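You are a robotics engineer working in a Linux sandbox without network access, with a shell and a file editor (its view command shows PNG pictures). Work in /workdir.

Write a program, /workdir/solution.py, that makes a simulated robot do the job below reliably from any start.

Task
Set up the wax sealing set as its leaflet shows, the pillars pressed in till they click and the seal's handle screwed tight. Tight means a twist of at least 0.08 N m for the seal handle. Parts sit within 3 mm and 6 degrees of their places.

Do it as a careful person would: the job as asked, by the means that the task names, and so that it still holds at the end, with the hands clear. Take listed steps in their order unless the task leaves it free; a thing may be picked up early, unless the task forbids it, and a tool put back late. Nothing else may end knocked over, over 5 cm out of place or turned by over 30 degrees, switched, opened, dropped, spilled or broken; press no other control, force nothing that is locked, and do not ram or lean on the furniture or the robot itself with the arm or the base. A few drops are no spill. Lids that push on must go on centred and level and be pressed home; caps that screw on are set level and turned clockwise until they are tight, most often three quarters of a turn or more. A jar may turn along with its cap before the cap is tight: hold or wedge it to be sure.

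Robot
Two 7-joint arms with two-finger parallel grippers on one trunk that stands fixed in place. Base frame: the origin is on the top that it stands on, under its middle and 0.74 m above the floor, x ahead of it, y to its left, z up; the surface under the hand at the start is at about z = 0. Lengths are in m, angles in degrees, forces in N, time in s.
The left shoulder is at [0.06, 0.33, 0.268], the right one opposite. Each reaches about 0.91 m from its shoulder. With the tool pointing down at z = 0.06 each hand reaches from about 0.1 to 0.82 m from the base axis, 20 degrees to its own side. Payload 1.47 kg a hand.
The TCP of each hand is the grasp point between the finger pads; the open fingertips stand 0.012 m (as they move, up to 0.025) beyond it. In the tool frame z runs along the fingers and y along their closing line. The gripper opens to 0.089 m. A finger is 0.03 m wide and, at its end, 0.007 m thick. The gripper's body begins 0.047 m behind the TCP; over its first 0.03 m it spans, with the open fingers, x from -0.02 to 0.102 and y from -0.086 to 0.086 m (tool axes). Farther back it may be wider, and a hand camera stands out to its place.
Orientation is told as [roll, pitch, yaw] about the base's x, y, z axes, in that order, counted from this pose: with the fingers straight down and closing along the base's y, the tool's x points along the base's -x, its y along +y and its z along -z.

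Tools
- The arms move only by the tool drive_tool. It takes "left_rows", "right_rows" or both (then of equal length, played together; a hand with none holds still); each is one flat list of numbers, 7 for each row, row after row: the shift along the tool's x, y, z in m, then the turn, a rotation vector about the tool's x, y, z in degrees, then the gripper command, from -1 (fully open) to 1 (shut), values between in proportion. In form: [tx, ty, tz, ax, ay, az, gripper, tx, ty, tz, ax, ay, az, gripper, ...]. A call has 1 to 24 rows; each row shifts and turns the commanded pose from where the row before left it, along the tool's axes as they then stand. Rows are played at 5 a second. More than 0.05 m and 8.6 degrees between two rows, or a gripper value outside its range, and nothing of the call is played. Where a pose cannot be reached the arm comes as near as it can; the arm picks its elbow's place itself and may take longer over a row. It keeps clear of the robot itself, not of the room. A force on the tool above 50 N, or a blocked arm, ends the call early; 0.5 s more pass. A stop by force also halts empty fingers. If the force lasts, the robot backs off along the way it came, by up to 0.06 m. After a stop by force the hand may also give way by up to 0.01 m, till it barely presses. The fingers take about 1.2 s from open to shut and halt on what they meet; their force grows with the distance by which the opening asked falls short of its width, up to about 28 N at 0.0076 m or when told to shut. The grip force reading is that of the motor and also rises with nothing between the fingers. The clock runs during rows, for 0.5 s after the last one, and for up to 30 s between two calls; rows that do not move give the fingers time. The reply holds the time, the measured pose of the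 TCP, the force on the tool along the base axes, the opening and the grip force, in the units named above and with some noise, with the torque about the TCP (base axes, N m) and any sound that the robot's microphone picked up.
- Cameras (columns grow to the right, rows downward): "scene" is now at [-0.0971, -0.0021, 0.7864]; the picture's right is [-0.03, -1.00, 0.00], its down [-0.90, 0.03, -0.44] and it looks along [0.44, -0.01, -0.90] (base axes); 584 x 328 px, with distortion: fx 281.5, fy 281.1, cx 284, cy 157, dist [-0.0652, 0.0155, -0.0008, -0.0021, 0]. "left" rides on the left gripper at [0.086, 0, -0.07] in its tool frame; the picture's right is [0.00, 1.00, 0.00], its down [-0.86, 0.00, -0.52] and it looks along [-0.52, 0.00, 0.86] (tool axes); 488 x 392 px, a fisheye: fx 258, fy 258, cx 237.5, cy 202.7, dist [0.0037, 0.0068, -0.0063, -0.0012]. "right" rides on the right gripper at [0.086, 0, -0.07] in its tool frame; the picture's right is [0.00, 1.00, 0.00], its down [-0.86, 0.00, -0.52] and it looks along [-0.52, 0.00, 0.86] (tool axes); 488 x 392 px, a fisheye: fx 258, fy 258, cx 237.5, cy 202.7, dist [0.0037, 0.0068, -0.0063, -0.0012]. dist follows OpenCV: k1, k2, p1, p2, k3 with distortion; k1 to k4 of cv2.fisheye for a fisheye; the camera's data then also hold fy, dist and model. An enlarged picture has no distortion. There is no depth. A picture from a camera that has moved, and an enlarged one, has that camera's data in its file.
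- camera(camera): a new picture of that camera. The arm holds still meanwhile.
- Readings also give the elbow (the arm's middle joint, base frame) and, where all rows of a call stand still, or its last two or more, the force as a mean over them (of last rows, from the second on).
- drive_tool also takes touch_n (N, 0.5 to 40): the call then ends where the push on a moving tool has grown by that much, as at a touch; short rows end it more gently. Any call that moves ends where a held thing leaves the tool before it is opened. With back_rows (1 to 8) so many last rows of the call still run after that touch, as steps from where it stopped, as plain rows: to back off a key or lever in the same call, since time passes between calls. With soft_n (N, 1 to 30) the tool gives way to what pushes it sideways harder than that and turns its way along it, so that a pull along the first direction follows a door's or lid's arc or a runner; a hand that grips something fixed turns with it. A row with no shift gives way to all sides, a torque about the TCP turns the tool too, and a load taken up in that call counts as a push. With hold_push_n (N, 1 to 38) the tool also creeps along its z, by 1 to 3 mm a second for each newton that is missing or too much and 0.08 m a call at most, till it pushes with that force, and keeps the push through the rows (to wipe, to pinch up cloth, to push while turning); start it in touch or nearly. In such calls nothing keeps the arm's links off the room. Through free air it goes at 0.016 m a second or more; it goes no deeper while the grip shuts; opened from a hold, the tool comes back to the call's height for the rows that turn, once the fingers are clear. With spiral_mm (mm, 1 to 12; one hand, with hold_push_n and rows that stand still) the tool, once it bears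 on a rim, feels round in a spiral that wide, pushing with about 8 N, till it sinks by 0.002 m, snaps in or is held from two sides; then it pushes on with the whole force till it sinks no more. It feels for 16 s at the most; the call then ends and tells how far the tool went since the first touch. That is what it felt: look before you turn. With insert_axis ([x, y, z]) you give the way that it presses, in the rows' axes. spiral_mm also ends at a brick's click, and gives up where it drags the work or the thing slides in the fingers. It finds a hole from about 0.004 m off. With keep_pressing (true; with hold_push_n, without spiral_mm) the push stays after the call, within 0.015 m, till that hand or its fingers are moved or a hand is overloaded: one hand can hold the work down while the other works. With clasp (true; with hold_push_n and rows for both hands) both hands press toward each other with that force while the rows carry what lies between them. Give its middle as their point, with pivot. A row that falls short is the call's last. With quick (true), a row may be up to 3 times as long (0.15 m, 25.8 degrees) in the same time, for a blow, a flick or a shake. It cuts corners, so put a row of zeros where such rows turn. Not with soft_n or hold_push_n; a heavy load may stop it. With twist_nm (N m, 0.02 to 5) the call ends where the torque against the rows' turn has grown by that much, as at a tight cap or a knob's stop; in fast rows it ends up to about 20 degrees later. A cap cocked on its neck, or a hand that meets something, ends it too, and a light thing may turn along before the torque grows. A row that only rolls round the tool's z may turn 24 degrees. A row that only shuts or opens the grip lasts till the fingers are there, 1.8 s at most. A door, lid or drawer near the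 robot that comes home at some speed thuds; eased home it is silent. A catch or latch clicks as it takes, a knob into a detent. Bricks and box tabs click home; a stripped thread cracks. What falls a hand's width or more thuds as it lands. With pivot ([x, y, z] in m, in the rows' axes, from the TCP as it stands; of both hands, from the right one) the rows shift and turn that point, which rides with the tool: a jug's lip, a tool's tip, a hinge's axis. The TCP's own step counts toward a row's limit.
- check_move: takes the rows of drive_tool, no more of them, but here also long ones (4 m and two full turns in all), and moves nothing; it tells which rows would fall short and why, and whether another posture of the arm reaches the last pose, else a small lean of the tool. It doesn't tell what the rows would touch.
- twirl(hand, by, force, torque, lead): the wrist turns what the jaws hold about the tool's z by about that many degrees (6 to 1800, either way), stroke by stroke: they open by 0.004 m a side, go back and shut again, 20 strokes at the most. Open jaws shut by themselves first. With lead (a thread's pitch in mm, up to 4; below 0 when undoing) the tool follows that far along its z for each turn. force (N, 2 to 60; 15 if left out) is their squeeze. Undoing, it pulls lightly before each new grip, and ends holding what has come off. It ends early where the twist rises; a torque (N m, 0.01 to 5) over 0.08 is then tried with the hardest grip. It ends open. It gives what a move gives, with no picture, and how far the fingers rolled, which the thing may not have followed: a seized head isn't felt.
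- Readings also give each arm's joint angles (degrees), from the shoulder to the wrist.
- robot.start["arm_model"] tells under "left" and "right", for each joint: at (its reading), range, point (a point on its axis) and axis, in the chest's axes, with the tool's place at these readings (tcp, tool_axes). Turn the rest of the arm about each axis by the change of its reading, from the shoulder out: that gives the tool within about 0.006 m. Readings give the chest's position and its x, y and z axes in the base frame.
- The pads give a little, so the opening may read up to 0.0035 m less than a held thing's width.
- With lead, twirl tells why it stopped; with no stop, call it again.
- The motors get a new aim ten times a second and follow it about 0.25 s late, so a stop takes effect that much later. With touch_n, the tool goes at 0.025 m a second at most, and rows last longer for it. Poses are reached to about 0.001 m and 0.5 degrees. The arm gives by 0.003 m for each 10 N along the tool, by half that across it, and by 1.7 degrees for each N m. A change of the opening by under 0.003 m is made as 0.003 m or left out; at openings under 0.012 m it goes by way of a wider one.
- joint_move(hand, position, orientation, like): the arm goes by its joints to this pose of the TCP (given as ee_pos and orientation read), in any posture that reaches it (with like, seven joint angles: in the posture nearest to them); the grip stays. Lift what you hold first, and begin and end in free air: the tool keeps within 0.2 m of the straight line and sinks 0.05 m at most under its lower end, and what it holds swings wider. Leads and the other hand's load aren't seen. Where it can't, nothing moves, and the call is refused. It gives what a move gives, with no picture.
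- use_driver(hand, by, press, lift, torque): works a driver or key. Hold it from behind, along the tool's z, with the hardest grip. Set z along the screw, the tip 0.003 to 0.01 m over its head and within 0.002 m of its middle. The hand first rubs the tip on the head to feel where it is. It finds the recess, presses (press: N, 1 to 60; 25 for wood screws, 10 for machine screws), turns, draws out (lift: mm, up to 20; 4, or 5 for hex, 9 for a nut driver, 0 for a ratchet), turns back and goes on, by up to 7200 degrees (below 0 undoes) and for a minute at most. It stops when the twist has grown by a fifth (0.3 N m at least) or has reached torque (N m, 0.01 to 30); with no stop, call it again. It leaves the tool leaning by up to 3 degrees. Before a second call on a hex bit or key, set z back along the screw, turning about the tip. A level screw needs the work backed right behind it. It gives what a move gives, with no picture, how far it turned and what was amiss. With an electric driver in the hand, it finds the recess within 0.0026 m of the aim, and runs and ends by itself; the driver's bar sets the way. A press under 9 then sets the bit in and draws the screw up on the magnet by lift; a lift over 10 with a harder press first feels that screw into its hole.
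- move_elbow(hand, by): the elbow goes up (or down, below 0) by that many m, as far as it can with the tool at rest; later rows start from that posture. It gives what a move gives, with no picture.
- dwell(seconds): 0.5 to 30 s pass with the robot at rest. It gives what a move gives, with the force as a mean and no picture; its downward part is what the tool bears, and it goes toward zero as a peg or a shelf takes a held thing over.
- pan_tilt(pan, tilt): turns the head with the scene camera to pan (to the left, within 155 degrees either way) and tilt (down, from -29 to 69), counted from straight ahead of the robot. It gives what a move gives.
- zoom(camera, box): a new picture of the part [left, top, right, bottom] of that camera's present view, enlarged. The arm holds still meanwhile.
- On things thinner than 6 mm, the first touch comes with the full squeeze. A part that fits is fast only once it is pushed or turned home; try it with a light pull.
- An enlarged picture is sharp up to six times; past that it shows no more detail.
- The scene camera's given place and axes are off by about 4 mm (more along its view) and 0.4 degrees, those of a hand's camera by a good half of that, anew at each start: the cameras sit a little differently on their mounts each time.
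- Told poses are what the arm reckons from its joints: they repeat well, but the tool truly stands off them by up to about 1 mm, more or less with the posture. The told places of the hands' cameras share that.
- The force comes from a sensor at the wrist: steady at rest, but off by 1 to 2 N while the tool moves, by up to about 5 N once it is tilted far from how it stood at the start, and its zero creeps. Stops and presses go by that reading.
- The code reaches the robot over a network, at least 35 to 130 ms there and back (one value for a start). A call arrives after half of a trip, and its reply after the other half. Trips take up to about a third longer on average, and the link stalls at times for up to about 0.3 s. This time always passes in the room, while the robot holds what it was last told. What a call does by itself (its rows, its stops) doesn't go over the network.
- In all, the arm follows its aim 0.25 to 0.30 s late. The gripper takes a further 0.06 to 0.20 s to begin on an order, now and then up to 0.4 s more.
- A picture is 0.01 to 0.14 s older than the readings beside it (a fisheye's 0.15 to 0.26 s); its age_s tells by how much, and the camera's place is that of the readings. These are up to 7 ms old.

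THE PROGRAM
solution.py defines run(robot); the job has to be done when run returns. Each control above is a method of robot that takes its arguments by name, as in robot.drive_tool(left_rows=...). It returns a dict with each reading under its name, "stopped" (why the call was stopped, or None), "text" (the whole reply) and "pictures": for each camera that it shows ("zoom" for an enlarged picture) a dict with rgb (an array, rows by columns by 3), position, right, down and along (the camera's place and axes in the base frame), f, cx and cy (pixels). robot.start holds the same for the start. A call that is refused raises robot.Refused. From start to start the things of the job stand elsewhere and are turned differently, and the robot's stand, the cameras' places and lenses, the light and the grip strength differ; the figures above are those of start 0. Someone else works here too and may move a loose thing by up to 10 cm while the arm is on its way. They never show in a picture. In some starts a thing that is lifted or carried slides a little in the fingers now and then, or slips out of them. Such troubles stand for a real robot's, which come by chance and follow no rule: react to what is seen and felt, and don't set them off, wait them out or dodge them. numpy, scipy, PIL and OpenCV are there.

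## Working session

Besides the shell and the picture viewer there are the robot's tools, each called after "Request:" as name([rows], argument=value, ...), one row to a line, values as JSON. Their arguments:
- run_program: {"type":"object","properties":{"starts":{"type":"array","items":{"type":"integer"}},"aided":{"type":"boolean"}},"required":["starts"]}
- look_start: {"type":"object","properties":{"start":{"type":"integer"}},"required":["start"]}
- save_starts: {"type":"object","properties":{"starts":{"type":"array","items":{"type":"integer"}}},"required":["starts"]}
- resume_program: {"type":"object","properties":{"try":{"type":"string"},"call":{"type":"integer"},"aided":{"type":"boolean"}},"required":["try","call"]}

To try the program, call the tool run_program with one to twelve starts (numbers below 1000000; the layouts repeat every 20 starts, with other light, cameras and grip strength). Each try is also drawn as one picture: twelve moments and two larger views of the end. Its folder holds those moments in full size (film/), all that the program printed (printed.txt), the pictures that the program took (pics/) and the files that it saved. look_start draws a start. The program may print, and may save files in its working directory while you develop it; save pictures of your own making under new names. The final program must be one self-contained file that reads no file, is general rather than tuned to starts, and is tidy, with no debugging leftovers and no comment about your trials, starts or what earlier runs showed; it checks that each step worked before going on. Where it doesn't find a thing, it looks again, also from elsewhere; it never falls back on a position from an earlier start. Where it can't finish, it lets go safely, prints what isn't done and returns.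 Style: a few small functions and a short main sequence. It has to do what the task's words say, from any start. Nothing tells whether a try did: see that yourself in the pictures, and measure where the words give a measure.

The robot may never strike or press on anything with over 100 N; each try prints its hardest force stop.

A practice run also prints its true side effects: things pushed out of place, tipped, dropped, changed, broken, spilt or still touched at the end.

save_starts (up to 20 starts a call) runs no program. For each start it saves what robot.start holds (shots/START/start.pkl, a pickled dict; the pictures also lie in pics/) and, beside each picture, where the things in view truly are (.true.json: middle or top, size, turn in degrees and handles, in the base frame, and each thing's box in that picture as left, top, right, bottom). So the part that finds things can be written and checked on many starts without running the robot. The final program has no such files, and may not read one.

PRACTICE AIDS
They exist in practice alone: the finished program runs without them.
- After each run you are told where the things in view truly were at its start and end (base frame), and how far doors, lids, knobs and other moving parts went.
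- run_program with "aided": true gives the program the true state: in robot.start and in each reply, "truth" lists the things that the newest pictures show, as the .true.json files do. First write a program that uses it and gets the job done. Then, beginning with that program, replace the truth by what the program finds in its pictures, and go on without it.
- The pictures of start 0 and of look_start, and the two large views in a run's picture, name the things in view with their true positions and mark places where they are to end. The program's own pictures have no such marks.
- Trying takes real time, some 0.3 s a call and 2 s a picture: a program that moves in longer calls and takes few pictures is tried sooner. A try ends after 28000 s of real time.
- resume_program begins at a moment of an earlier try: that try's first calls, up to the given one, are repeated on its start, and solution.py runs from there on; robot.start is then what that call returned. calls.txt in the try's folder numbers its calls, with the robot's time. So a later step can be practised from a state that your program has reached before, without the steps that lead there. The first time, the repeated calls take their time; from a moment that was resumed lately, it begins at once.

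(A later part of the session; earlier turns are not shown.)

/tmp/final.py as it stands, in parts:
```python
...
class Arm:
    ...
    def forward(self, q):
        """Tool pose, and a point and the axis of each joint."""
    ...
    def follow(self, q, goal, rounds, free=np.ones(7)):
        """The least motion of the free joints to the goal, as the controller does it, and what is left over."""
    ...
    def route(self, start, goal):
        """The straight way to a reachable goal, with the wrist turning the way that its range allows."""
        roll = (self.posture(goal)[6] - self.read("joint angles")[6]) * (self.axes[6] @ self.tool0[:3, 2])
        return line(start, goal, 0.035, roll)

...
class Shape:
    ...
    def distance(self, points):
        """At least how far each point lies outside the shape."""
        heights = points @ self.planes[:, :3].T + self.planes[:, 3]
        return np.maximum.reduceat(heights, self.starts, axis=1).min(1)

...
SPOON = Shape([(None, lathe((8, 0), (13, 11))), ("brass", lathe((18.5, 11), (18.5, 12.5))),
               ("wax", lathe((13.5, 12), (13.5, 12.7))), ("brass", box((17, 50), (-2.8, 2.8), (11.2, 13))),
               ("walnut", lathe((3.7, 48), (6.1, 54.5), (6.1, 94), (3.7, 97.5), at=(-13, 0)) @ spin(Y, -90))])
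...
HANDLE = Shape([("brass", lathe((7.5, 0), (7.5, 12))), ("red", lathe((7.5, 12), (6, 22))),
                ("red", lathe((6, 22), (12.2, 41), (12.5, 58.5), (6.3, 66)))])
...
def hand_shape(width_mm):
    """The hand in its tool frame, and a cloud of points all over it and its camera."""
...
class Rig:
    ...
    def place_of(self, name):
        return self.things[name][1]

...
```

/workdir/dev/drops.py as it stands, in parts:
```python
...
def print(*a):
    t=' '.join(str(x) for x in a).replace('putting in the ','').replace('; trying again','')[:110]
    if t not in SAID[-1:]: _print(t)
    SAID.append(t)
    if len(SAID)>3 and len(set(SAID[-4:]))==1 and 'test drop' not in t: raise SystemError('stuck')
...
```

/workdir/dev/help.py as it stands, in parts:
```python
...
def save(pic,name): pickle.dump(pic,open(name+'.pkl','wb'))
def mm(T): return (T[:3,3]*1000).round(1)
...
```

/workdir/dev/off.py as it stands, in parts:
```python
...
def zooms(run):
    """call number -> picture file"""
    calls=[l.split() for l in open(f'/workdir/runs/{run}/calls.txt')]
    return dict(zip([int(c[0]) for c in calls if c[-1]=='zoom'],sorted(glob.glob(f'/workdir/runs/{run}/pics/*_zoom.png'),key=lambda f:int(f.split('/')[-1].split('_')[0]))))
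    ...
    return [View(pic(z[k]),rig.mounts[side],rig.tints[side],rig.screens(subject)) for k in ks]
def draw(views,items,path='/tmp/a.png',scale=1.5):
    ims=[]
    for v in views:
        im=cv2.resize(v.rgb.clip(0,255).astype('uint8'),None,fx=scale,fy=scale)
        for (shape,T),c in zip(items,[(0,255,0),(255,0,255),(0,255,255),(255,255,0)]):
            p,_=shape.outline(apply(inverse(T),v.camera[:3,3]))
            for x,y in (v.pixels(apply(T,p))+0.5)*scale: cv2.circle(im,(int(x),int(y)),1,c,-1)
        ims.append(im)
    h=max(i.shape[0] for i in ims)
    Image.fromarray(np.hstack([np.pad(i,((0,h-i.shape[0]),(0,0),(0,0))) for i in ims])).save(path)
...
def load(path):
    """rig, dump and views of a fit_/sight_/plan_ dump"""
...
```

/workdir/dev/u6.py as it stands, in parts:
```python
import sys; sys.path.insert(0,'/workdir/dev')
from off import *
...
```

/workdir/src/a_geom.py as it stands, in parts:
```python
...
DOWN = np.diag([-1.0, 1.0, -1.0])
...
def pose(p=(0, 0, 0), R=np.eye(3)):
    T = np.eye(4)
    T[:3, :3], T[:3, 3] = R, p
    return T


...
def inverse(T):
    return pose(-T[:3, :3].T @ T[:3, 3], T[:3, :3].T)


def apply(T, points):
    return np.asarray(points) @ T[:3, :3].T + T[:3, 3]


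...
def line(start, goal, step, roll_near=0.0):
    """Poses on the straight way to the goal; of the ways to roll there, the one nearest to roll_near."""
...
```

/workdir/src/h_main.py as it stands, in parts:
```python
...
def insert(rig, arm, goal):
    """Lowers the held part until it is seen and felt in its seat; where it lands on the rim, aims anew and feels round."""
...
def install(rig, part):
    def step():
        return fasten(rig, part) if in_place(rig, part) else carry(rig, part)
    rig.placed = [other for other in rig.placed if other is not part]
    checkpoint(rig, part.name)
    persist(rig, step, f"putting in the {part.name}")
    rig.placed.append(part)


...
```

View /workdir/runs/046_start46/film.png

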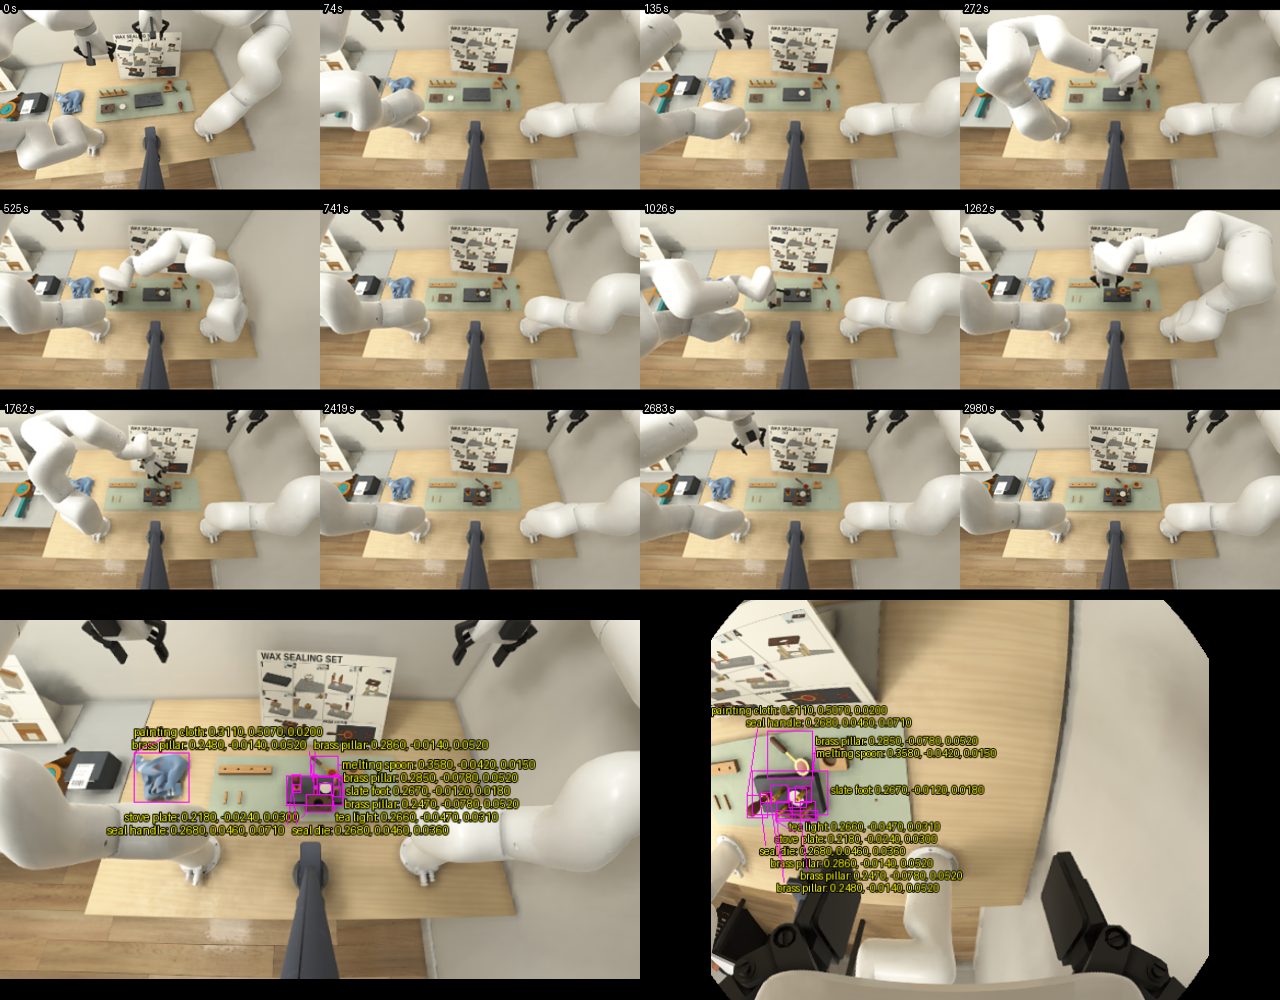

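```bash
cd /workdir && sed -n '229,300p' runs/046_start46/log.txt | grep -v "level" | sed 's/  */ /g; s/\[ /[/g; s/ \]/]/g; s/putting in the //' | cut -c1-170; echo; sed -n '20,100p' runs/046_start46/log.txt | grep "==\|pressed\|slate" | sed 's/  */ /g; s/\[ /[/g; s/ \]/]/g' | cut -c1-130; awk '$1>=360 && $1<=376' runs/046_start46/trace.txt | cut -c1-60,100-220 | grep -v "^  "; grep -A3 "^368 \|^373 \|^374 " runs/046_start46/trace.txt | grep "^   " | cut -c1-300
```

```text
[735] CHECKPOINT handle 1265.4 cpu 158
[748] fit handle [166.5 -205.6 15.3] 82.7 0.7
[748] == handle seat [-252.1 98.3 -27.1] [65.6 62.8 -74.6] False
[748] plan left False [-18.7 0. 56.7] [-68.9 0. 166.3] 0.0245 0.018 [374.6 2.9 8.]
[753] last look [-0.6 0.1 -4.5] 0.52 1.0
[756] gripped 1303.8 z [0.2152, -0.209, 0.0401] w 0.0248 F [0.5, -0.7, -0.4] M [0.11, 0.11, -0.06] 
[768] fit handle [374.9 1.5 8.2] 0.0 0.78
[768] == handle seat [-42.6 -107.6 -34.] [0. -0. 42.1] False
[768] plan right True [0. 0. 65.] [0. 0. 45.] 0.0245 0.018 [267.7 45.4 42.1]
[773] last look [-1. 0.5 -0.] 0.77 1.0
[776] gripped 1351.6 z [0.3756, 0.0003, 0.0727] w 0.0248 F [-0.1, -0.4, 0.3] M [0.06, 0.01, 0.0] 
[784] sight [-0.2 -0.7 0.2] [0.3 0.3 0.9] [-0.3 -0.9 0.] 3 0.71 1.0
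[784] error [-0.6 0.3 17.2]
[787] touch [0.4 0.1 0.4] [0. -0.6 1.2]
[791] sight [0.1 -0.4 0.] [0.5 0.3 -0.4] [-0.1 -0.5 0.] 3 0.74 1.0
[791] error [0. -0.3 0.3]
[792] twirl None 900.0 7 [0.2685 0.0467 0.1066] [0.1 -0.2 0.1]
[793] STOP twirl the twist at the wrist rose to the torque asked for
[793] twirl the twist at the wrist rose to the torque asked for 535.0 6 [0.2676 0.0467 0.1064] [0.1 0. 0.5]
[794] STOP twirl the twist at the wrist rose to the torque asked for
[794] twirl the twist at the wrist rose to the torque asked for 2.0 2 [0.2675 0.0464 0.1062] [0.3 -0.1 0.]
[804] fit handle [267.4 45. 38.3] 0.0 0.69
[804] == handle seat [-0.4 0.3 -3.7] [-0. 0. -127.] True
[816] fit spoon [301.8 -66.3 31.] 18.1 0.86
[820] fit spoon [302. -66.3 30.6] 17.4 0.81
[820] == spoon seat [19.3 35.5 -44.7] [-17.3 12.5 124.5] False
[820] CHECKPOINT stove plate 1540.8 cpu 197
[824] fit stove plate [266.3 -46.7 75.7] 0.0 0.76
[824] == stove plate seat [-0. 0.4 -0.5] [0. 0. 0.1] True
[824] CHECKPOINT spoon 1562.6 cpu 201
[828] fit spoon [302.1 -66.2 31.1] 18.3 0.82
[828] == spoon seat [19.1 35.6 -43.2] [-18.1 13.4 124.2] False
[828] plan left True [67.6 0. 27.4] [0. -15. 0.] 0.012 0.018 [266.7 -46.6 73.9]
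[831] last look [-0. 0.2 -0.] 0.86 1.0
[834] gripped 1592.7 z [0.3624, -0.0252, 0.0355] w 0.0128 F [0.8, -0.8, -0.3] M [0.13, 0.13, 0.0] 
[845] TROUBLE spoon the stove plate is no longer where it was
[866] fit slate foot [266.9 -12.8 8.6] 0.0 0.74
[870] fit spoon [313.6 -79.4 27.3] 23.6 0.84
[870] == spoon seat [32. 47.4 -47.9] [-10.2 28.8 137.5] False
[870] plan left True [68.1 5. 26.6] [-19.9 -14.8 2.6] 0.012 0.018 [266.5 -46.8 73.8]
[873] last look [0.1 0.2 -0.] 0.79 1.0
[877] gripped 1682.8 z [0.3609, -0.0236, 0.0336] w 0.0128 F [1.6, -1.0, 0.2] M [0.1, 0.08, 0.1] 
[886] TROUBLE spoon the stove plate is no longer where it was
[906] fit slate foot [267.1 -12.5 8.9] 0.0 0.8
[910] fit spoon [312.9 -79.7 28.2] 25.3 0.85
[910] == spoon seat [32.6 46.6 -45.9] [-11.3 30.8 137.3] False
[910] plan left True [67.6 6.4 30.6] [-20. 7.4 -1.3] 0.012 0.018 [266.7 -46.5 73.8]
[913] last look [-0.6 0.3 -0.3] 0.85 1.0
[917] gripped 1770.5 z [0.3602, -0.0249, 0.0389] w 0.0124 F [0.8, -1.1, 0.0] M [0.12, 0.09, -0.03] 
[926] TROUBLE spoon the stove plate is no longer where it was
[948] fit slate foot [267. -12.6 8.2] 0.0 0.81
[952] fit spoon [312.5 -79.7 27.9] 25.1 0.87
[952] == spoon seat [32.6 46.2 -46.2] [-11.1 30.6 137.4] False
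[952] plan right True [65.2 0. 34.] [0. -15. 0.] 0.012 0.018 [266.7 -46.6 73.8]
[960] last look [-0.4 -1. 0.2] 0.82 1.0
[964] gripped 1873.0 z [0.366, -0.0306, 0.0408] w 0.0128 F [0.4, 1.3, -0.3] M [-0.13, 0.07, 0.07] 
[973] TROUBLE spoon the stove plate is no longer where it was
[993] fit slate foot [267.1 -12.6 8.7] 0.0 0.8
[998] fit spoon [313.1 -80.3 27.6] 24.6 0.83
[998] == spoon seat [33.2 46.7 -47.] [-10.6 30.2 137.9] False
[998] plan left True [68.1 5. 26.6] [22.8 -30.5 -173.3] 0.012 0.018 [266.7 -46.6 73.9]
[1001] last look [-0.7 -0.1 -0.2] 0.79 1.0

[93] == pillar 1 seat [316.8 -53.7 -6.8] [-1.000e-01 0.000e+00 -1.296e+02] False
[130] == pillar 1 seat [0.1 -0.3 0.9] [1.000e-01 0.000e+00 1.354e+02] True
[142] pressed 7 [-0.7 0.9 15.] [0.2 -0.4 1.4] True
[152] == pillar 2 seat [271.8 -91.9 -6.4] [0. 0.1 60.7] False
[190] == pillar 2 seat [-0.2 -0. 0.7] [0. 0.1 56.] True
[201] pressed 7 [-1.2 1.6 16.4] [0.5 -0.1 1.4] True
[213] == pillar 3 seat [297.6 -54.1 -6.9] [0. 0. 84.8] False
[252] == pillar 3 seat [0.3 0.1 0.5] [0. 0.1 33.2] True
[267] pressed 11 [-1.2 1. 26.5] [0. -0.4 1.8] True
[280] == pillar 4 seat [162.9 -91.5 -6.9] [1.000e-01 0.000e+00 1.042e+02] False
[315] == pillar 4 seat [-0.5 -0.1 0.2] [1.000e-01 0.000e+00 1.625e+02] True
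[326] pressed 5 [-0.8 0.2 11.4] [-0.1 0.1 1.5] True
[332] == tea light seat [0.8 -0.4 0.5] [0.1 0. 96.8] True
360 drive_tool right n=14 [0.2732, -0.0414, 0.0977] [-0.2, 7.4, 46.1, 149.4] w=0.056 F=[-0.7, -0.5, -0.3]  []
365 drive_tool right n=3 [0.2718, -0.0427, 0.1031] [-0.2, 7.7, 46.5, 148.8] w=0.056 F=[-0.2, 0.0, -0.6]  []
366 drive_tool right n=3 [0.273, -0.0414, 0.1019] [-0.2, 7.1, 46.3, 148.9] w=0.056 F=[0.0, -0.2, -0.7]  []
367 drive_tool right n=13 [0.2731, -0.0412, 0.0983] [-0.2, 7.9, 45.7, 149.0] w=0.056 F=[-0.1, 0.0, -0.6]  []
368 drive_tool right n=5 [0.2716, -0.0432, 0.0929] [-1.3, 7.2, 44.4, 151.9] w=0.056 F=[11.3, 5.9, 4.3]  []
373 drive_tool right n=3 [0.2696, -0.0465, 0.0967] [0.5, 8.2, 46.9, 149.8] w=0.056 F=[5.3, 3.6, -2.4]  []
374 drive_tool right n=3 [0.2714, -0.0454, 0.1007] [0.0, 8.6, 47.9, 150.1] w=0.056 F=[-0.6, -0.1, -0.5]  []
375 drive_tool right n=4 [0.2712, -0.0461, 0.1332] [0.0, 8.6, 53.9, 148.7] w=0.056 F=[-0.5, -0.3, -0.7]  []
376 drive_tool right n=24 [0.2466, 0.2158, 0.1337] [-2.3, 5.-10.7, 47.5, 9.2] w=0.056 F=[-0.3, 0.0, -0.2]  []
      right joints allow a turn about the tool's z of: [20.0, -320.0]
      the right tool went since the first touch: [-0.0016, -0.002, 0.0005]
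      right joints allow a turn about the tool's z of: [20.0, -320.0]
      right joints allow a turn about the tool's z of: [20.0, -320.0]
      right joints allow a turn about the tool's z of: [30.0, -330.0]
```

```bash
cd /workdir && cat dev/u6.py; python3 - <<'E'
import sys; sys.path.insert(0,'/workdir/dev')
from off import *
z=zooms('046_start46'); ks=[k for k in z if 700<k<846]; print(ks)
sel=[k for k in ks if k in (714,715,716,722,723,724,781,782,783,788,789,790,842,843,844) or k in(812,816,820,824,831)]
ims=[]
for k in ks[:32]:
    im=cv2.resize(np.array(Image.open(z[k]).convert('RGB')),(240,200)); cv2.putText(im,str(k),(4,20),0,0.7,(255,255,0),2); ims.append(im)
while len(ims)%6: ims.append(ims[0]*0)
Image.fromarray(np.vstack([np.hstack(ims[i:i+6]) for i in range(0,len(ims),6)])).save('/tmp/a.png')
E
```

```text
import sys; sys.path.insert(0,'/workdir/dev')
from off import *
ims=[]
for a in sys.argv[1:]:
    run,k=a.split(':'); z=zooms(run); k=max(x for x in z if x<=int(k)); im=Image.open(z[k]).convert('RGB'); im.thumbnail((480,480)); ims.append(im)
n=min(4,len(ims)); o=Image.new('RGB',(480*n,480*((len(ims)+n-1)//n)))
for i,im in enumerate(ims): o.paste(im,(i%n*480,i//n*480))
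o.save('/tmp/a.png')
[703, 715, 716, 717, 718, 722, 723, 724, 725, 732, 734, 744, 747, 752, 765, 767, 772, 780, 781, 782, 783, 787, 788, 789, 790, 801, 803, 813, 815, 817, 819, 821, 823, 825, 827, 830, 841, 842, 843, 844]
```

View /tmp/a.png

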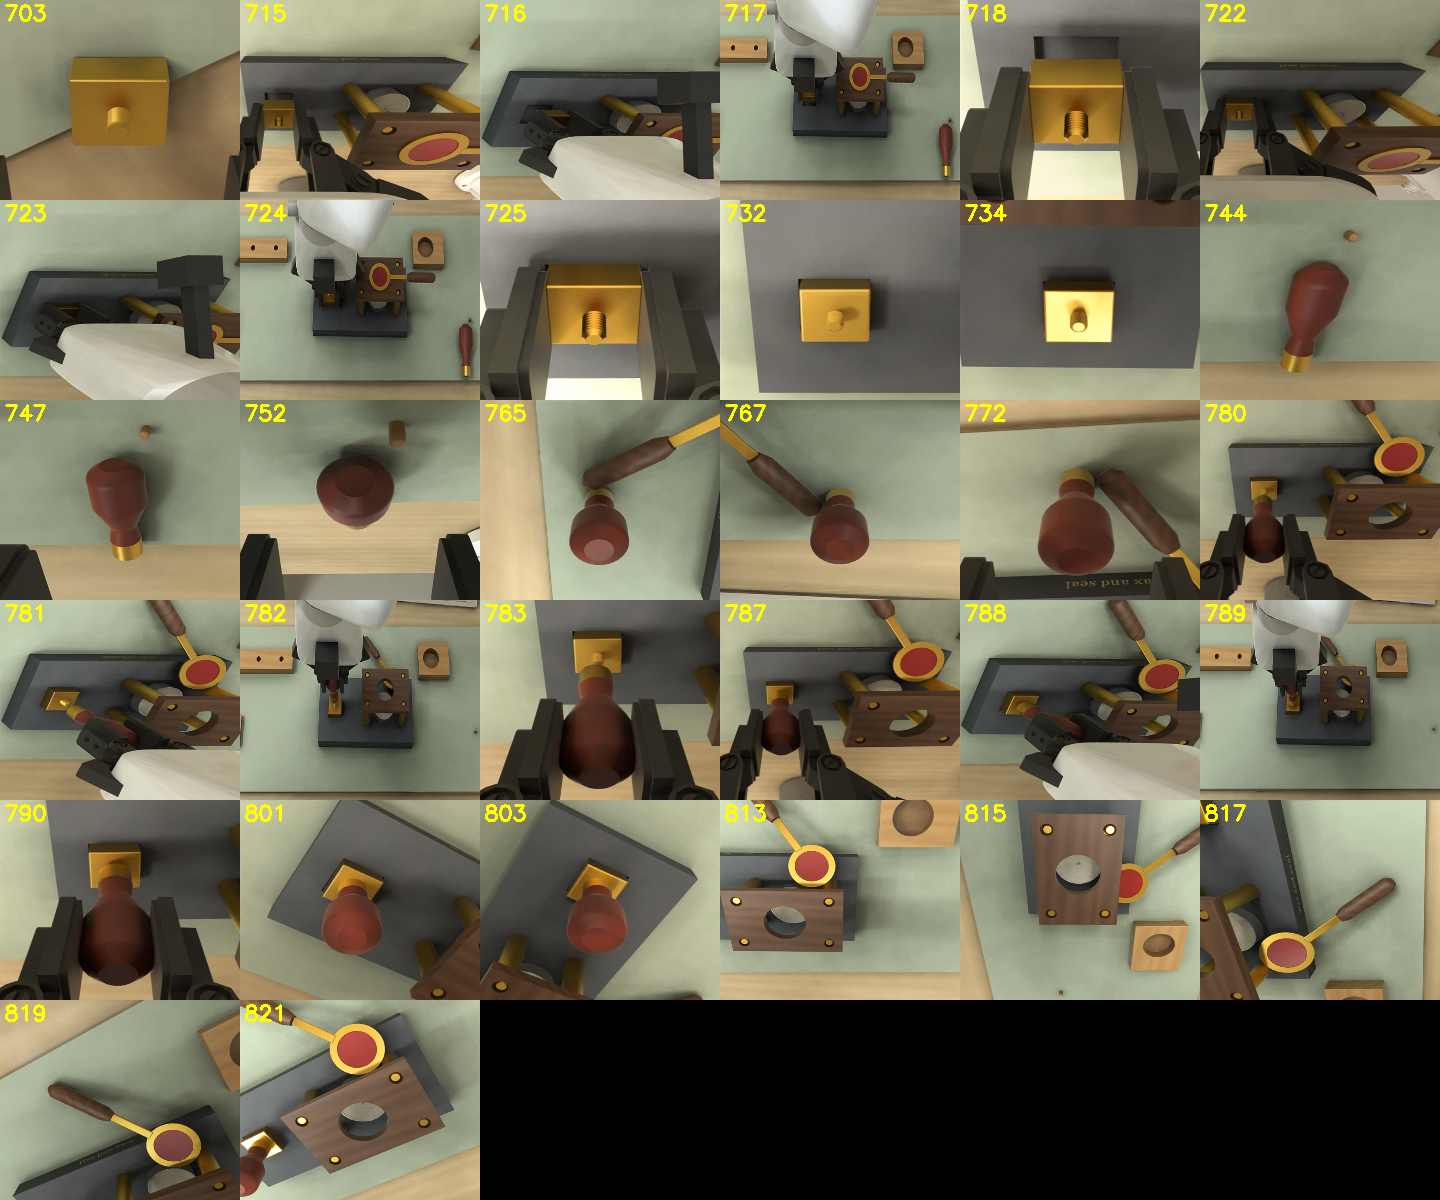

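```bash
cd /workdir && awk '$1>=735 && $1<=765' runs/046_start46/trace.txt | grep -v "^  " | cut -c1-190; head -c 600 runs/046_start46/calls.txt; ls runs/046_start46/film; python3 - <<'E'
import sys; sys.path.insert(0,'/workdir/dev')
from off import *
np.set_printoptions(suppress=True,linewidth=200,precision=3)
g,D,vs,part=load('/workdir/runs/046_start46/plan_748.pkl')
print({k:mm(T) for k,(s,T) in g.things.items() if k in('spoon','handle','stove plate')})
E
```

```text
736 drive_tool right n=5 [0.2988, -0.0401, 0.201] [0.2, -0.1, 107.9] q=[54.1, -16.2, -3.5, 138.2, -0.9, 58.1, 123.3] w=0.0884 F=[-0.5, 0.1, 0.0]  []
737 joint_move right n=0 [0.3087, -0.0683, 0.2178] [0.1, -0.2, 114.1] q=[29.1, -21.2, 15.8, 138.9, 6.7, 61.7, 106.6] w=0.0884 F=[-0.5, 0.2, 0.0] [0.30868, -0.06811333333333333, 0.21739999999
738 drive_tool right n=4 [0.3284, -0.125, 0.2513] [0.0, 0.1, 126.2] q=[28.0, -27.0, 8.1, 138.5, 3.9, 68.3, 87.6] w=0.0884 F=[-0.3, 0.1, 0.4]  []
739 joint_move right n=0 [0.3386, -0.1529, 0.2677] [0.1, 0.0, 131.9] q=[13.7, -30.0, 15.6, 137.2, 8.1, 72.1, 72.8] w=0.0884 F=[-0.6, -0.4, 0.2] [0.33905454545454544, -0.1533090909090909, 0.2
740 drive_tool right n=10 [0.4212, -0.3811, 0.399] [-0.3, 0.0, -179.9] q=[12.5, -21.2, -15.9, 108.9, -5.4, 91.6, -2.6] w=0.0884 F=[-0.4, 0.0, 0.2]  []
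741 drive_tool right n=3 [0.42, -0.3797, 0.4] [0.2, 0.0, -179.9] q=[12.5, -21.4, -15.4, 108.9, -5.8, 91.8, -2.1] w=0.0884 F=[0.1, -0.1, 0.4]  []
742 drive_tool left n=14 [0.2744, 0.027, 0.2294] [0.0, 0.0, 179.8] q=[17.1, -23.1, 33.8, 135.5, 14.0, 64.7, 42.5] w=0.0888 F=[0.1, -0.7, -0.7]  []
743 joint_move left n=0 [0.2625, -0.0016, 0.2151] [0.1, 0.1, 180.0] q=[56.2, -14.8, 2.3, 134.5, 0.6, 60.1, 58.1] w=0.0888 F=[0.0, -0.8, -0.8] [0.26199955260826746, -0.0014367776045495217, 0.
744 drive_tool left n=7 [0.2003, -0.1482, 0.1432] [0.0, 0.0, 179.9] q=[62.3, 11.2, 11.8, 118.0, -2.9, 51.0, 75.7] w=0.0888 F=[0.1, -0.7, -0.9]  []
746 drive_tool left n=6 [0.2617, -0.2677, 0.1428] [-0.1, 0.0, 179.9] q=[63.9, 36.3, 10.2, 80.8, -6.7, 63.6, 75.1] w=0.0888 F=[0.1, -0.8, -1.1]  []
747 drive_tool left n=3 [0.2605, -0.2678, 0.1439] [0.0, 0.0, 179.9] q=[64.0, 36.1, 10.2, 80.9, -6.7, 63.6, 75.2] w=0.0888 F=[0.0, -0.8, -0.8]  []
749 drive_tool left n=1 [0.2606, -0.2683, 0.1442] [0.0, 0.0, 179.9] q=[64.0, 36.3, 10.2, 80.6, -6.7, 63.8, 75.2] w=0.0428 F=[0.1, -0.8, -0.9]  []
750 drive_tool left n=8 [0.2439, -0.2104, 0.0879] [0.0, -37.9, 176.9] q=[46.0, 46.6, 19.0, 78.6, 18.4, 78.0, 51.5] w=0.0428 F=[0.0, -0.6, -0.5]  []
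751 drive_tool left n=4 [0.2455, -0.2095, 0.0718] [0.0, -37.8, 176.9] q=[46.1, 47.9, 18.8, 79.0, 18.2, 76.5, 50.7] w=0.0428 F=[0.3, -0.6, -0.5]  []
752 drive_tool left n=3 [0.2449, -0.2104, 0.0728] [0.0, -37.3, 176.5] q=[46.4, 47.8, 18.7, 78.8, 17.8, 76.5, 50.8] w=0.0428 F=[0.3, -0.6, -0.5]  []
754 drive_tool left n=3 [0.234, -0.2098, 0.0648] [0.0, -37.8, 176.9] q=[46.6, 47.5, 19.0, 81.2, 18.6, 74.5, 50.7] w=0.0428 F=[0.3, -0.6, -0.5]  []
755 drive_tool left n=16 [0.2152, -0.2091, 0.0401] [0.0, -37.8, 176.4] q=[47.7, 48.3, 19.4, 84.4, 18.9, 70.4, 50.0] w=0.0428 F=[0.4, -0.6, -0.4]  []
756 drive_tool left n=1 [0.2152, -0.209, 0.0401] [0.0, -37.9, 176.4] q=[47.7, 48.3, 19.4, 84.4, 18.9, 70.4, 50.0] w=0.0248 F=[0.5, -0.7, -0.4]  []
757 drive_tool left n=5 [0.2148, -0.209, 0.0511] [0.0, -37.8, 176.4] q=[47.5, 47.1, 19.5, 84.5, 19.0, 71.3, 50.5] w=0.0248 F=[0.5, -0.7, -0.7]  []
758 drive_tool left n=6 [0.215, -0.2083, 0.1565] [0.0, -37.8, 176.4] q=[46.2, 38.5, 21.0, 81.2, 20.0, 82.1, 55.2] w=0.0248 F=[0.4, -0.6, -0.8]  []
759 drive_tool left n=23 [0.3742, 0.0213, 0.1559] [0.0, 44.5, 90.1] q=[16.6, -8.1, 16.0, 147.0, 75.1, 39.8, -117.7] w=0.0248 F=[0.4, -0.7, -1.2]  []
760 drive_tool left n=8 [0.3746, 0.0206, 0.0763] [0.0, 45.0, 90.1] q=[17.3, 6.4, 16.4, 145.2, 89.7, 34.4, -137.3] w=0.0248 F=[0.1, -0.5, -1.2]  []
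761 drive_tool left n=17 [0.3746, 0.0203, 0.0593] [0.0, 45.0, 90.1] q=[17.4, 9.7, 16.4, 144.4, 92.7, 33.7, -141.5] w=0.0248 F=[0.2, -0.7, -1.1]  []
762 drive_tool left n=1 [0.3746, 0.0203, 0.0593] [0.0, 45.0, 90.1] q=[17.4, 9.7, 16.4, 144.4, 92.7, 33.7, -141.6] w=0.0332 F=[0.3, -0.6, -0.9]  []
763 drive_tool left n=6 [0.3743, 0.0454, 0.0839] [0.0, 45.0, 90.1] q=[15.2, 2.8, 14.6, 148.1, 86.0, 37.3, -136.3] w=0.0332 F=[0.2, -0.6, -1.0]  []
764 drive_tool left n=8 [0.3748, 0.002, 0.1586] [0.0, 0.2, 90.0] q=[20.8, 2.2, 25.5, 126.8, -1.0, 51.1, -43.1] w=0.0332 F=[0.1, -0.4, -0.8]  []
765 drive_tool left n=1 [0.375, 0.0017, 0.1588] [0.0, -0.2, 90.0] q=[20.9, 2.4, 25.5, 126.5, -1.5, 51.5, -42.6] w=0.0888 F=[0.2, -0.6, -0.7]  []
1 1.9 s joint_move
2 7.4 s drive_tool
3 12.8 s drive_tool
4 14.1 s drive_tool
5 15.2 s pan_tilt
6 15.3 s camera
7 15.4 s zoom
8 21.0 s zoom
9 21.2 s zoom
10 21.4 s zoom
11 21.6 s zoom
12 23.6 s drive_tool
13 25.2 s joint_move
14 28.1 s drive_tool
15 29.6 s joint_move
16 30.8 s drive_tool
17 30.9 s zoom
18 35.3 s drive_tool
19 35.4 s zoom
20 39.0 s drive_tool
21 39.1 s zoom
22 41.2 s joint_move
23 42.4 s drive_tool
24 43.6 s joint_move
25 49.1 s drive_tool
26 50.5 s drive_tool
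27 53.9 s drive_tool
28 55.6 s joint_move
29 56.8 s drive_tool
30 56.9 s zoom
31 61.3 s drive_tool
32 61.4 s zoom
33 6700_0s.png
01_74s.png
02_135s.png
03_272s.png
04_525s.png
05_741s.png
06_1026s.png
07_1262s.png
08_1762s.png
09_2419s.png
10_2683s.png
11_2980s.png
{'handle': array([ 166.5, -205.6,   14.9]), 'stove plate': array([266.9, -47. ,  76.1]), 'spoon': array([267.8, -46.8,  73.4])}
```

```bash
cd /workdir && python3 - <<'E'
import sys; sys.path.insert(0,'/workdir/dev')
from off import *
np.set_printoptions(suppress=True,linewidth=200,precision=3)
g,D,vs,part=load('/workdir/runs/046_start46/plan_748.pkl')
def P(p,o): return pose(p,Rotation.from_euler('xyz',o,degrees=True).as_matrix()@DOWN)
H=g.place_of('handle')@pose((-.0006,0,-.0045)); del g.things['handle']
hold=inverse(P([0.2152,-0.209,0.0401],[0,-37.9,176.4]))@H
a=g.arms[0]; A,B=P([0.215,-0.2083,0.1565],[0,-37.8,176.4]),P([0.3742,0.0213,0.1559],[0,44.5,90.1])
g.last=dict(g.last); g.last['left_joint angles']=[46.2, 38.5, 21.0, 81.2, 20.0, 82.1, 55.2]
hand=hand_shape(25); sp=g.place_of('spoon'); q=np.array(g.last['left_joint angles'])
for T in a.route(A,B):
    q=a.follow(q,T,3)[0]; pts=a.forward(q)[1]
    d=SPOON.distance(apply(inverse(sp)@T,hand.cloud)); l=SPOON.distance(apply(inverse(sp)@T@hold,HANDLE.points))
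    print(mm(T),'hand',round(1000*d.min()),(1000*hand.cloud[d.argmin()]).round(),'load',round(1000*l.min()),'lowest',(1000*apply(T@hold,HANDLE.points)[:,2].min()).round(), 'wrist',(1000*pts[5]).round())
print(apply(sp,[[0.097,0,0.013]]))
E
grep -A4 "^759 " runs/046_start46/trace.txt | cut -c1-250; sed -n '756,762p' runs/046_start46/calls.txt
```

```text
[ 223.  -196.8  156.5] hand 65 [ 16. -20.  25.] load 69 lowest 122.0 wrist [ 335. -133.  380.]
[ 230.9 -185.3  156.4] hand 54 [ 16. -20.  25.] load 60 lowest 120.0 wrist [ 333. -112.  382.]
[ 238.9 -173.9  156.4] hand 44 [ 16. -20.  25.] load 51 lowest 119.0 wrist [332. -92. 383.]
[ 246.8 -162.4  156.4] hand 34 [ 16. -20.  25.] load 44 lowest 117.0 wrist [330. -72. 384.]
[ 254.8 -150.9  156.4] hand 30 [ 16. -20.  25.] load 35 lowest 114.0 wrist [328. -53. 384.]
[ 262.8 -139.4  156.3] hand 30 [ 16. -20.  25.] load 32 lowest 112.0 wrist [325. -34. 384.]
[ 270.7 -127.9  156.3] hand 32 [  9. -20.  25.] load 28 lowest 110.0 wrist [322. -16. 383.]
[ 278.7 -116.5  156.3] hand 34 [ -3. -20.  25.] load 22 lowest 108.0 wrist [320.   1. 382.]
[ 286.6 -105.   156.2] hand 36 [ -9. -20.  25.] load 18 lowest 106.0 wrist [317.  18. 381.]
[294.6 -93.5 156.2] hand 38 [-16. -20.  25.] load 13 lowest 104.0 wrist [314.  34. 380.]
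[302.6 -82.  156.2] hand 37 [-16. -20.  25.] load 15 lowest 102.0 wrist [311.  50. 378.]
[310.5 -70.5 156.1] hand 36 [-16. -20.  25.] load 15 lowest 101.0 wrist [309.  65. 376.]
[318.5 -59.1 156.1] hand 36 [-16. -20.  25.] load 15 lowest 100.0 wrist [307.  79. 374.]
[326.4 -47.6 156.1] hand 37 [-16. -20.  25.] load 17 lowest 99.0 wrist [305.  93. 372.]
[334.4 -36.1 156. ] hand 38 [-16. -16.  25.] load 18 lowest 98.0 wrist [304. 106. 370.]
[342.4 -24.6 156. ] hand 44 [ -9. -12.  25.] load 27 lowest 97.0 wrist [303. 119. 367.]
[350.3 -13.1 156. ] hand 46 [-16.  12.  25.] load 39 lowest 97.0 wrist [303. 131. 365.]
[358.3  -1.7 156. ] hand 46 [-16.  16.  25.] load 46 lowest 98.0 wrist [304. 144. 362.]
[366.2   9.8 155.9] hand 50 [-9. 20. 25.] load 53 lowest 99.0 wrist [305. 156. 360.]
[374.2  21.3 155.9] hand 56 [ 3. 20. 25.] load 60 lowest 100.0 wrist [307. 169. 357.]
[[ 0.266 -0.144  0.086]]
759 drive_tool left n=23 [0.3742, 0.0213, 0.1559] [0.0, 44.5, 90.1] q=[16.6, -8.1, 16.0, 147.0, 75.1, 39.8, -117.7] w=0.0248 F=[0.4, -0.7, -1.2]  []
      left joints allow a turn about the tool's z of: [50.0, -290.0]
760 drive_tool left n=8 [0.3746, 0.0206, 0.0763] [0.0, 45.0, 90.1] q=[17.3, 6.4, 16.4, 145.2, 89.7, 34.4, -137.3] w=0.0248 F=[0.1, -0.5, -1.2]  []
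      left joints allow a turn about the tool's z of: [30.0, -310.0]
761 drive_tool left n=17 [0.3746, 0.0203, 0.0593] [0.0, 45.0, 90.1] q=[17.4, 9.7, 16.4, 144.4, 92.7, 33.7, -141.5] w=0.0248 F=[0.2, -0.7, -1.1]  []
756 1305.4 s drive_tool
757 1307.2 s drive_tool
758 1312.5 s drive_tool
759 1314.7 s drive_tool
760 1318.8 s drive_tool
761 1320.0 s drive_tool
762 1321.8 s drive_tool
```

```bash
cd /workdir && python3 - <<'E'
import sys; sys.path.insert(0,'/workdir/dev')
from off import *
np.set_printoptions(suppress=True,linewidth=200,precision=3)
g,D,vs,part=load('/workdir/runs/046_start46/plan_748.pkl')
def P(p,o): return pose(p,Rotation.from_euler('xyz',o,degrees=True).as_matrix()@DOWN)
sp=g.place_of('spoon'); prev={}
for l in open('runs/046_start46/trace.txt'):
    m=re.match(r'(\d+) (\w+) (\w+) n=\d+ (\[.*?\]) (\[.*?\]) q=(\[.*?\]) w=([\d.]+)',l)
    if not m or not 715<=int(m[1])<=760: continue
    T,q,w=P(eval(m[4]),eval(m[5])),np.array(eval(m[6])),float(m[7]); a=g.arms[m[3]=='right']; hand=hand_shape(round(1000*w))
    if m[3] in prev:
        T0,q0=prev[m[3]]
        path=[a.forward(x)[0] for x in np.linspace(q0,q,20)] if m[2]=='joint_move' else line(T0,T,0.005)
        ds=[SPOON.distance(apply(inverse(sp)@X_,hand.cloud)) for X_ in path]; i=int(np.argmin([d.min() for d in ds]))
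        if ds[i].min()<0.035: print(m[1],m[2],m[3],mm(path[i]),round(1000*ds[i].min(),1),(1000*hand.cloud[ds[i].argmin()]).round())
    prev[m[3]]=T,q
ims=[Image.open(f'runs/046_start46/film/{n}.png').convert('RGB') for n in ('07_1262s',)]
print(ims[0].size); ims[0].resize((1168,656)).save('/tmp/a.png')
E
```

```text
720 drive_tool right [268.   45.5  69.3] 16.0 [  0.  55. -30.]
721 drive_tool right [269.6  44.6  62.3] 18.0 [  0.  55. -30.]
722 drive_tool right [268.9  45.4  56.7] 16.2 [  0.  55. -42.]
727 drive_tool right [268.9  45.4  56.7] 14.5 [  0.  60. -30.]
728 drive_tool right [269.2  45.5  65.5] 13.4 [  0.  60. -30.]
729 drive_tool right [270.2  45.6  96.8] 28.4 [  0.  36. -13.]
750 drive_tool left [ 243.9 -210.4   87.9] 17.1 [  8. -64. -31.]
751 drive_tool left [ 245.5 -209.5   71.8] 6.2 [  8. -64. -31.]
752 drive_tool left [ 244.9 -210.4   72.8] 7.2 [  8. -64. -31.]
754 drive_tool left [ 234.  -209.8   64.8] 2.6 [  8. -64. -31.]
755 drive_tool left [ 225.9 -209.5   54.2] 2.8 [  8. -64. -44.]
756 drive_tool left [ 215.2 -209.    40.1] 12.0 [  0. -56. -68.]
757 drive_tool left [ 215.1 -209.    43.8] 12.0 [  8. -56. -55.]
758 drive_tool left [ 214.8 -209.    55.9] 12.9 [  8. -56. -55.]
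759 drive_tool left [ 257.6 -146.8  156.3] 29.5 [ 16. -20.  25.]
(640, 400)
```

View /tmp/a.png

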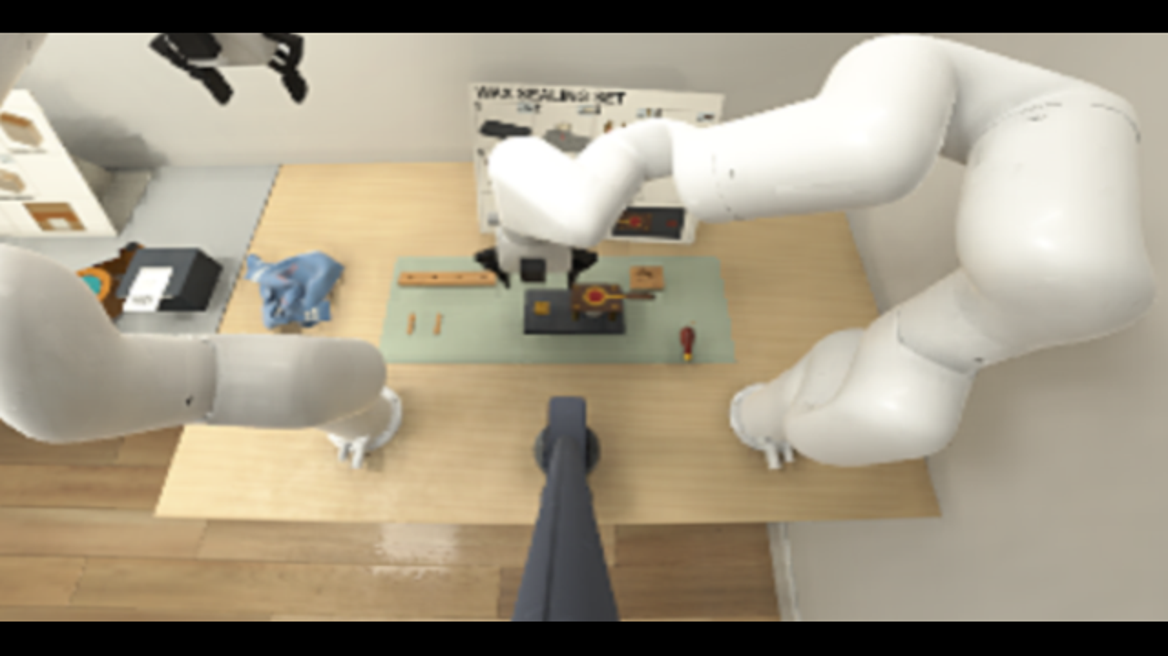

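```bash
cd /workdir && cat > solution.py <<'E'
def run(robot):
    print(robot.start["left_ee_pos"])
    robot.zoom(camera="scene", box=[230, 90, 420, 230])
    robot.camera(camera="left")
E
```

```text
(no output)
```

Request:
resume_program(try="046_start46", call=757)

```text
start 46: the program ran to its end; ended at 1306 s after 2 calls; force stops 0; side effects: seal handle is still touched; picture: runs/047_start46/film.png
truly, at the start (base frame, m): slate foot middle [0.272, -0.008, 0.018], turned 90.0 degrees; tea light middle [0.244, 0.158, 0.016], turned -90.0 degrees; stove plate middle [0.243, 0.252, 0.02], turned -90.0 degrees; melting spoon middle [0.352, -0.182, 0.026], turned -161.0 degrees; seal die middle [0.33, -0.286, 0.02], turned 57.0 degrees; brass pillar middle [0.343, 0.289, 0.046], turned -90.0 degrees; brass pillar middle [0.343, 0.244, 0.046], turned -90.0 degrees; brass pillar middle [0.343, 0.199, 0.046], turned -90.0 degrees; brass pillar middle [0.344, 0.154, 0.046], turned -90.0 degrees; seal handle middle [0.2, -0.207, 0.019], turned 177.0 degrees; sealing leaflet middle [0.548, -0.042, 0.133], turned -94.0 degrees; sealing project board middle [0.284, 0.018, 0.012], turned -90.0 degrees
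truly, at the end (base frame, m): slate foot middle [0.267, -0.012, 0.018], turned 89.0 degrees; tea light middle [0.267, -0.046, 0.031], turned 174.0 degrees; stove plate middle [0.267, -0.046, 0.08], turned 89.0 degrees; melting spoon middle [0.266, -0.085, 0.083], turned -91.0 degrees; seal die middle [0.268, 0.045, 0.036], turned -1.0 degrees; brass pillar middle [0.286, -0.015, 0.052], turned -86.0 degrees; brass pillar middle [0.285, -0.079, 0.052], turned -97.0 degrees; brass pillar middle [0.247, -0.078, 0.052], turned -90.0 degrees; brass pillar middle [0.248, -0.014, 0.052], turned 91.0 degrees; seal handle middle [0.199, -0.208, 0.135], turned -171.0 degrees; sealing project board middle [0.284, 0.018, 0.012], turned -90.0 degrees; sealing leaflet middle [0.548, -0.042, 0.133], turned -94.0 degrees
[0.2149, -0.2086, 0.1567]
```

Request:
resume_program(try="046_start46", call=758)

```text
start 46: the program ran to its end; ended at 1311 s after 2 calls; force stops 0; side effects: seal handle is still touched; picture: runs/048_start46/film.png
truly, at the start (base frame, m): slate foot middle [0.272, -0.008, 0.018], turned 90.0 degrees; tea light middle [0.244, 0.158, 0.016], turned -90.0 degrees; stove plate middle [0.243, 0.252, 0.02], turned -90.0 degrees; melting spoon middle [0.352, -0.182, 0.026], turned -161.0 degrees; seal die middle [0.33, -0.286, 0.02], turned 57.0 degrees; brass pillar middle [0.343, 0.289, 0.046], turned -90.0 degrees; brass pillar middle [0.343, 0.244, 0.046], turned -90.0 degrees; brass pillar middle [0.343, 0.199, 0.046], turned -90.0 degrees; brass pillar middle [0.344, 0.154, 0.046], turned -90.0 degrees; seal handle middle [0.2, -0.207, 0.019], turned 177.0 degrees; sealing leaflet middle [0.548, -0.042, 0.133], turned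 -94.0 degrees; sealing project board middle [0.284, 0.018, 0.012], turned -90.0 degrees
truly, at the end (base frame, m): slate foot middle [0.267, -0.012, 0.018], turned 89.0 degrees; tea light middle [0.267, -0.046, 0.031], turned 174.0 degrees; stove plate middle [0.267, -0.046, 0.08], turned 89.0 degrees; melting spoon middle [0.266, -0.085, 0.083], turned -91.0 degrees; seal die middle [0.268, 0.045, 0.036], turned -1.0 degrees; brass pillar middle [0.286, -0.015, 0.052], turned -86.0 degrees; brass pillar middle [0.285, -0.079, 0.052], turned -97.0 degrees; brass pillar middle [0.247, -0.078, 0.052], turned -90.0 degrees; brass pillar middle [0.248, -0.014, 0.052], turned 91.0 degrees; seal handle middle [0.374, 0.002, 0.138], turned 92.0 degrees; sealing project board middle [0.284, 0.018, 0.012], turned -90.0 degrees; sealing leaflet middle [0.548, -0.042, 0.133], turned -94.0 degrees
[0.3742, 0.0212, 0.1561]
```

Request:
resume_program(try="046_start46", call=762)

```text
start 46: the program ran to its end; ended at 1321 s after 2 calls; force stops 0; side effects: none; picture: runs/049_start46/film.png
truly, at the start (base frame, m): slate foot middle [0.272, -0.008, 0.018], turned 90.0 degrees; tea light middle [0.244, 0.158, 0.016], turned -90.0 degrees; stove plate middle [0.243, 0.252, 0.02], turned -90.0 degrees; melting spoon middle [0.352, -0.182, 0.026], turned -161.0 degrees; seal die middle [0.33, -0.286, 0.02], turned 57.0 degrees; brass pillar middle [0.343, 0.289, 0.046], turned -90.0 degrees; brass pillar middle [0.343, 0.244, 0.046], turned -90.0 degrees; brass pillar middle [0.343, 0.199, 0.046], turned -90.0 degrees; brass pillar middle [0.344, 0.154, 0.046], turned -90.0 degrees; seal handle middle [0.2, -0.207, 0.019], turned 177.0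 degrees; sealing leaflet middle [0.548, -0.042, 0.133], turned -94.0 degrees; sealing project board middle [0.284, 0.018, 0.012], turned -90.0 degrees
truly, at the end (base frame, m): slate foot middle [0.267, -0.012, 0.018], turned 89.0 degrees; tea light middle [0.267, -0.046, 0.031], turned 174.0 degrees; stove plate middle [0.267, -0.046, 0.08], turned 89.0 degrees; melting spoon middle [0.266, -0.085, 0.083], turned -91.0 degrees; seal die middle [0.268, 0.045, 0.036], turned -1.0 degrees; brass pillar middle [0.286, -0.015, 0.052], turned -86.0 degrees; brass pillar middle [0.285, -0.079, 0.052], turned -97.0 degrees; brass pillar middle [0.247, -0.078, 0.052], turned -90.0 degrees; brass pillar middle [0.248, -0.014, 0.052], turned 91.0 degrees; seal handle middle [0.375, 0.002, 0.041], turned 92.0 degrees; sealing project board middle [0.284, 0.018, 0.012], turned -90.0 degrees; sealing leaflet middle [0.548, -0.042, 0.133], turned -94.0 degrees
[0.375, 0.0455, 0.0842]
```

Request:
resume_program(try="046_start46", call=765)

```text
start 46: the program ran to its end; ended at 1325 s after 2 calls; force stops 0; side effects: none; picture: runs/050_start46/film.png
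truly, at the start (base frame, m): slate foot middle [0.272, -0.008, 0.018], turned 90.0 degrees; tea light middle [0.244, 0.158, 0.016], turned -90.0 degrees; stove plate middle [0.243, 0.252, 0.02], turned -90.0 degrees; melting spoon middle [0.352, -0.182, 0.026], turned -161.0 degrees; seal die middle [0.33, -0.286, 0.02], turned 57.0 degrees; brass pillar middle [0.343, 0.289, 0.046], turned -90.0 degrees; brass pillar middle [0.343, 0.244, 0.046], turned -90.0 degrees; brass pillar middle [0.343, 0.199, 0.046], turned -90.0 degrees; brass pillar middle [0.344, 0.154, 0.046], turned -90.0 degrees; seal handle middle [0.2, -0.207, 0.019], turned 177.0 degrees; sealing leaflet middle [0.548, -0.042, 0.133], turned -94.0 degrees; sealing project board middle [0.284, 0.018, 0.012], turned -90.0 degrees
truly, at the end (base frame, m): slate foot middle [0.267, -0.012, 0.018], turned 89.0 degrees; tea light middle [0.267, -0.046, 0.031], turned 174.0 degrees; stove plate middle [0.267, -0.046, 0.08], turned 89.0 degrees; melting spoon middle [0.266, -0.085, 0.083], turned -91.0 degrees; seal die middle [0.268, 0.045, 0.036], turned -1.0 degrees; brass pillar middle [0.286, -0.015, 0.052], turned -86.0 degrees; brass pillar middle [0.285, -0.079, 0.052], turned -97.0 degrees; brass pillar middle [0.247, -0.078, 0.052], turned -90.0 degrees; brass pillar middle [0.248, -0.014, 0.052], turned 91.0 degrees; seal handle middle [0.375, 0.002, 0.041], turned 92.0 degrees; sealing project board middle [0.284, 0.018, 0.012], turned -90.0 degrees; sealing leaflet middle [0.548, -0.042, 0.133], turned -94.0 degrees
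[0.3746, 0.0023, 0.1588]
```

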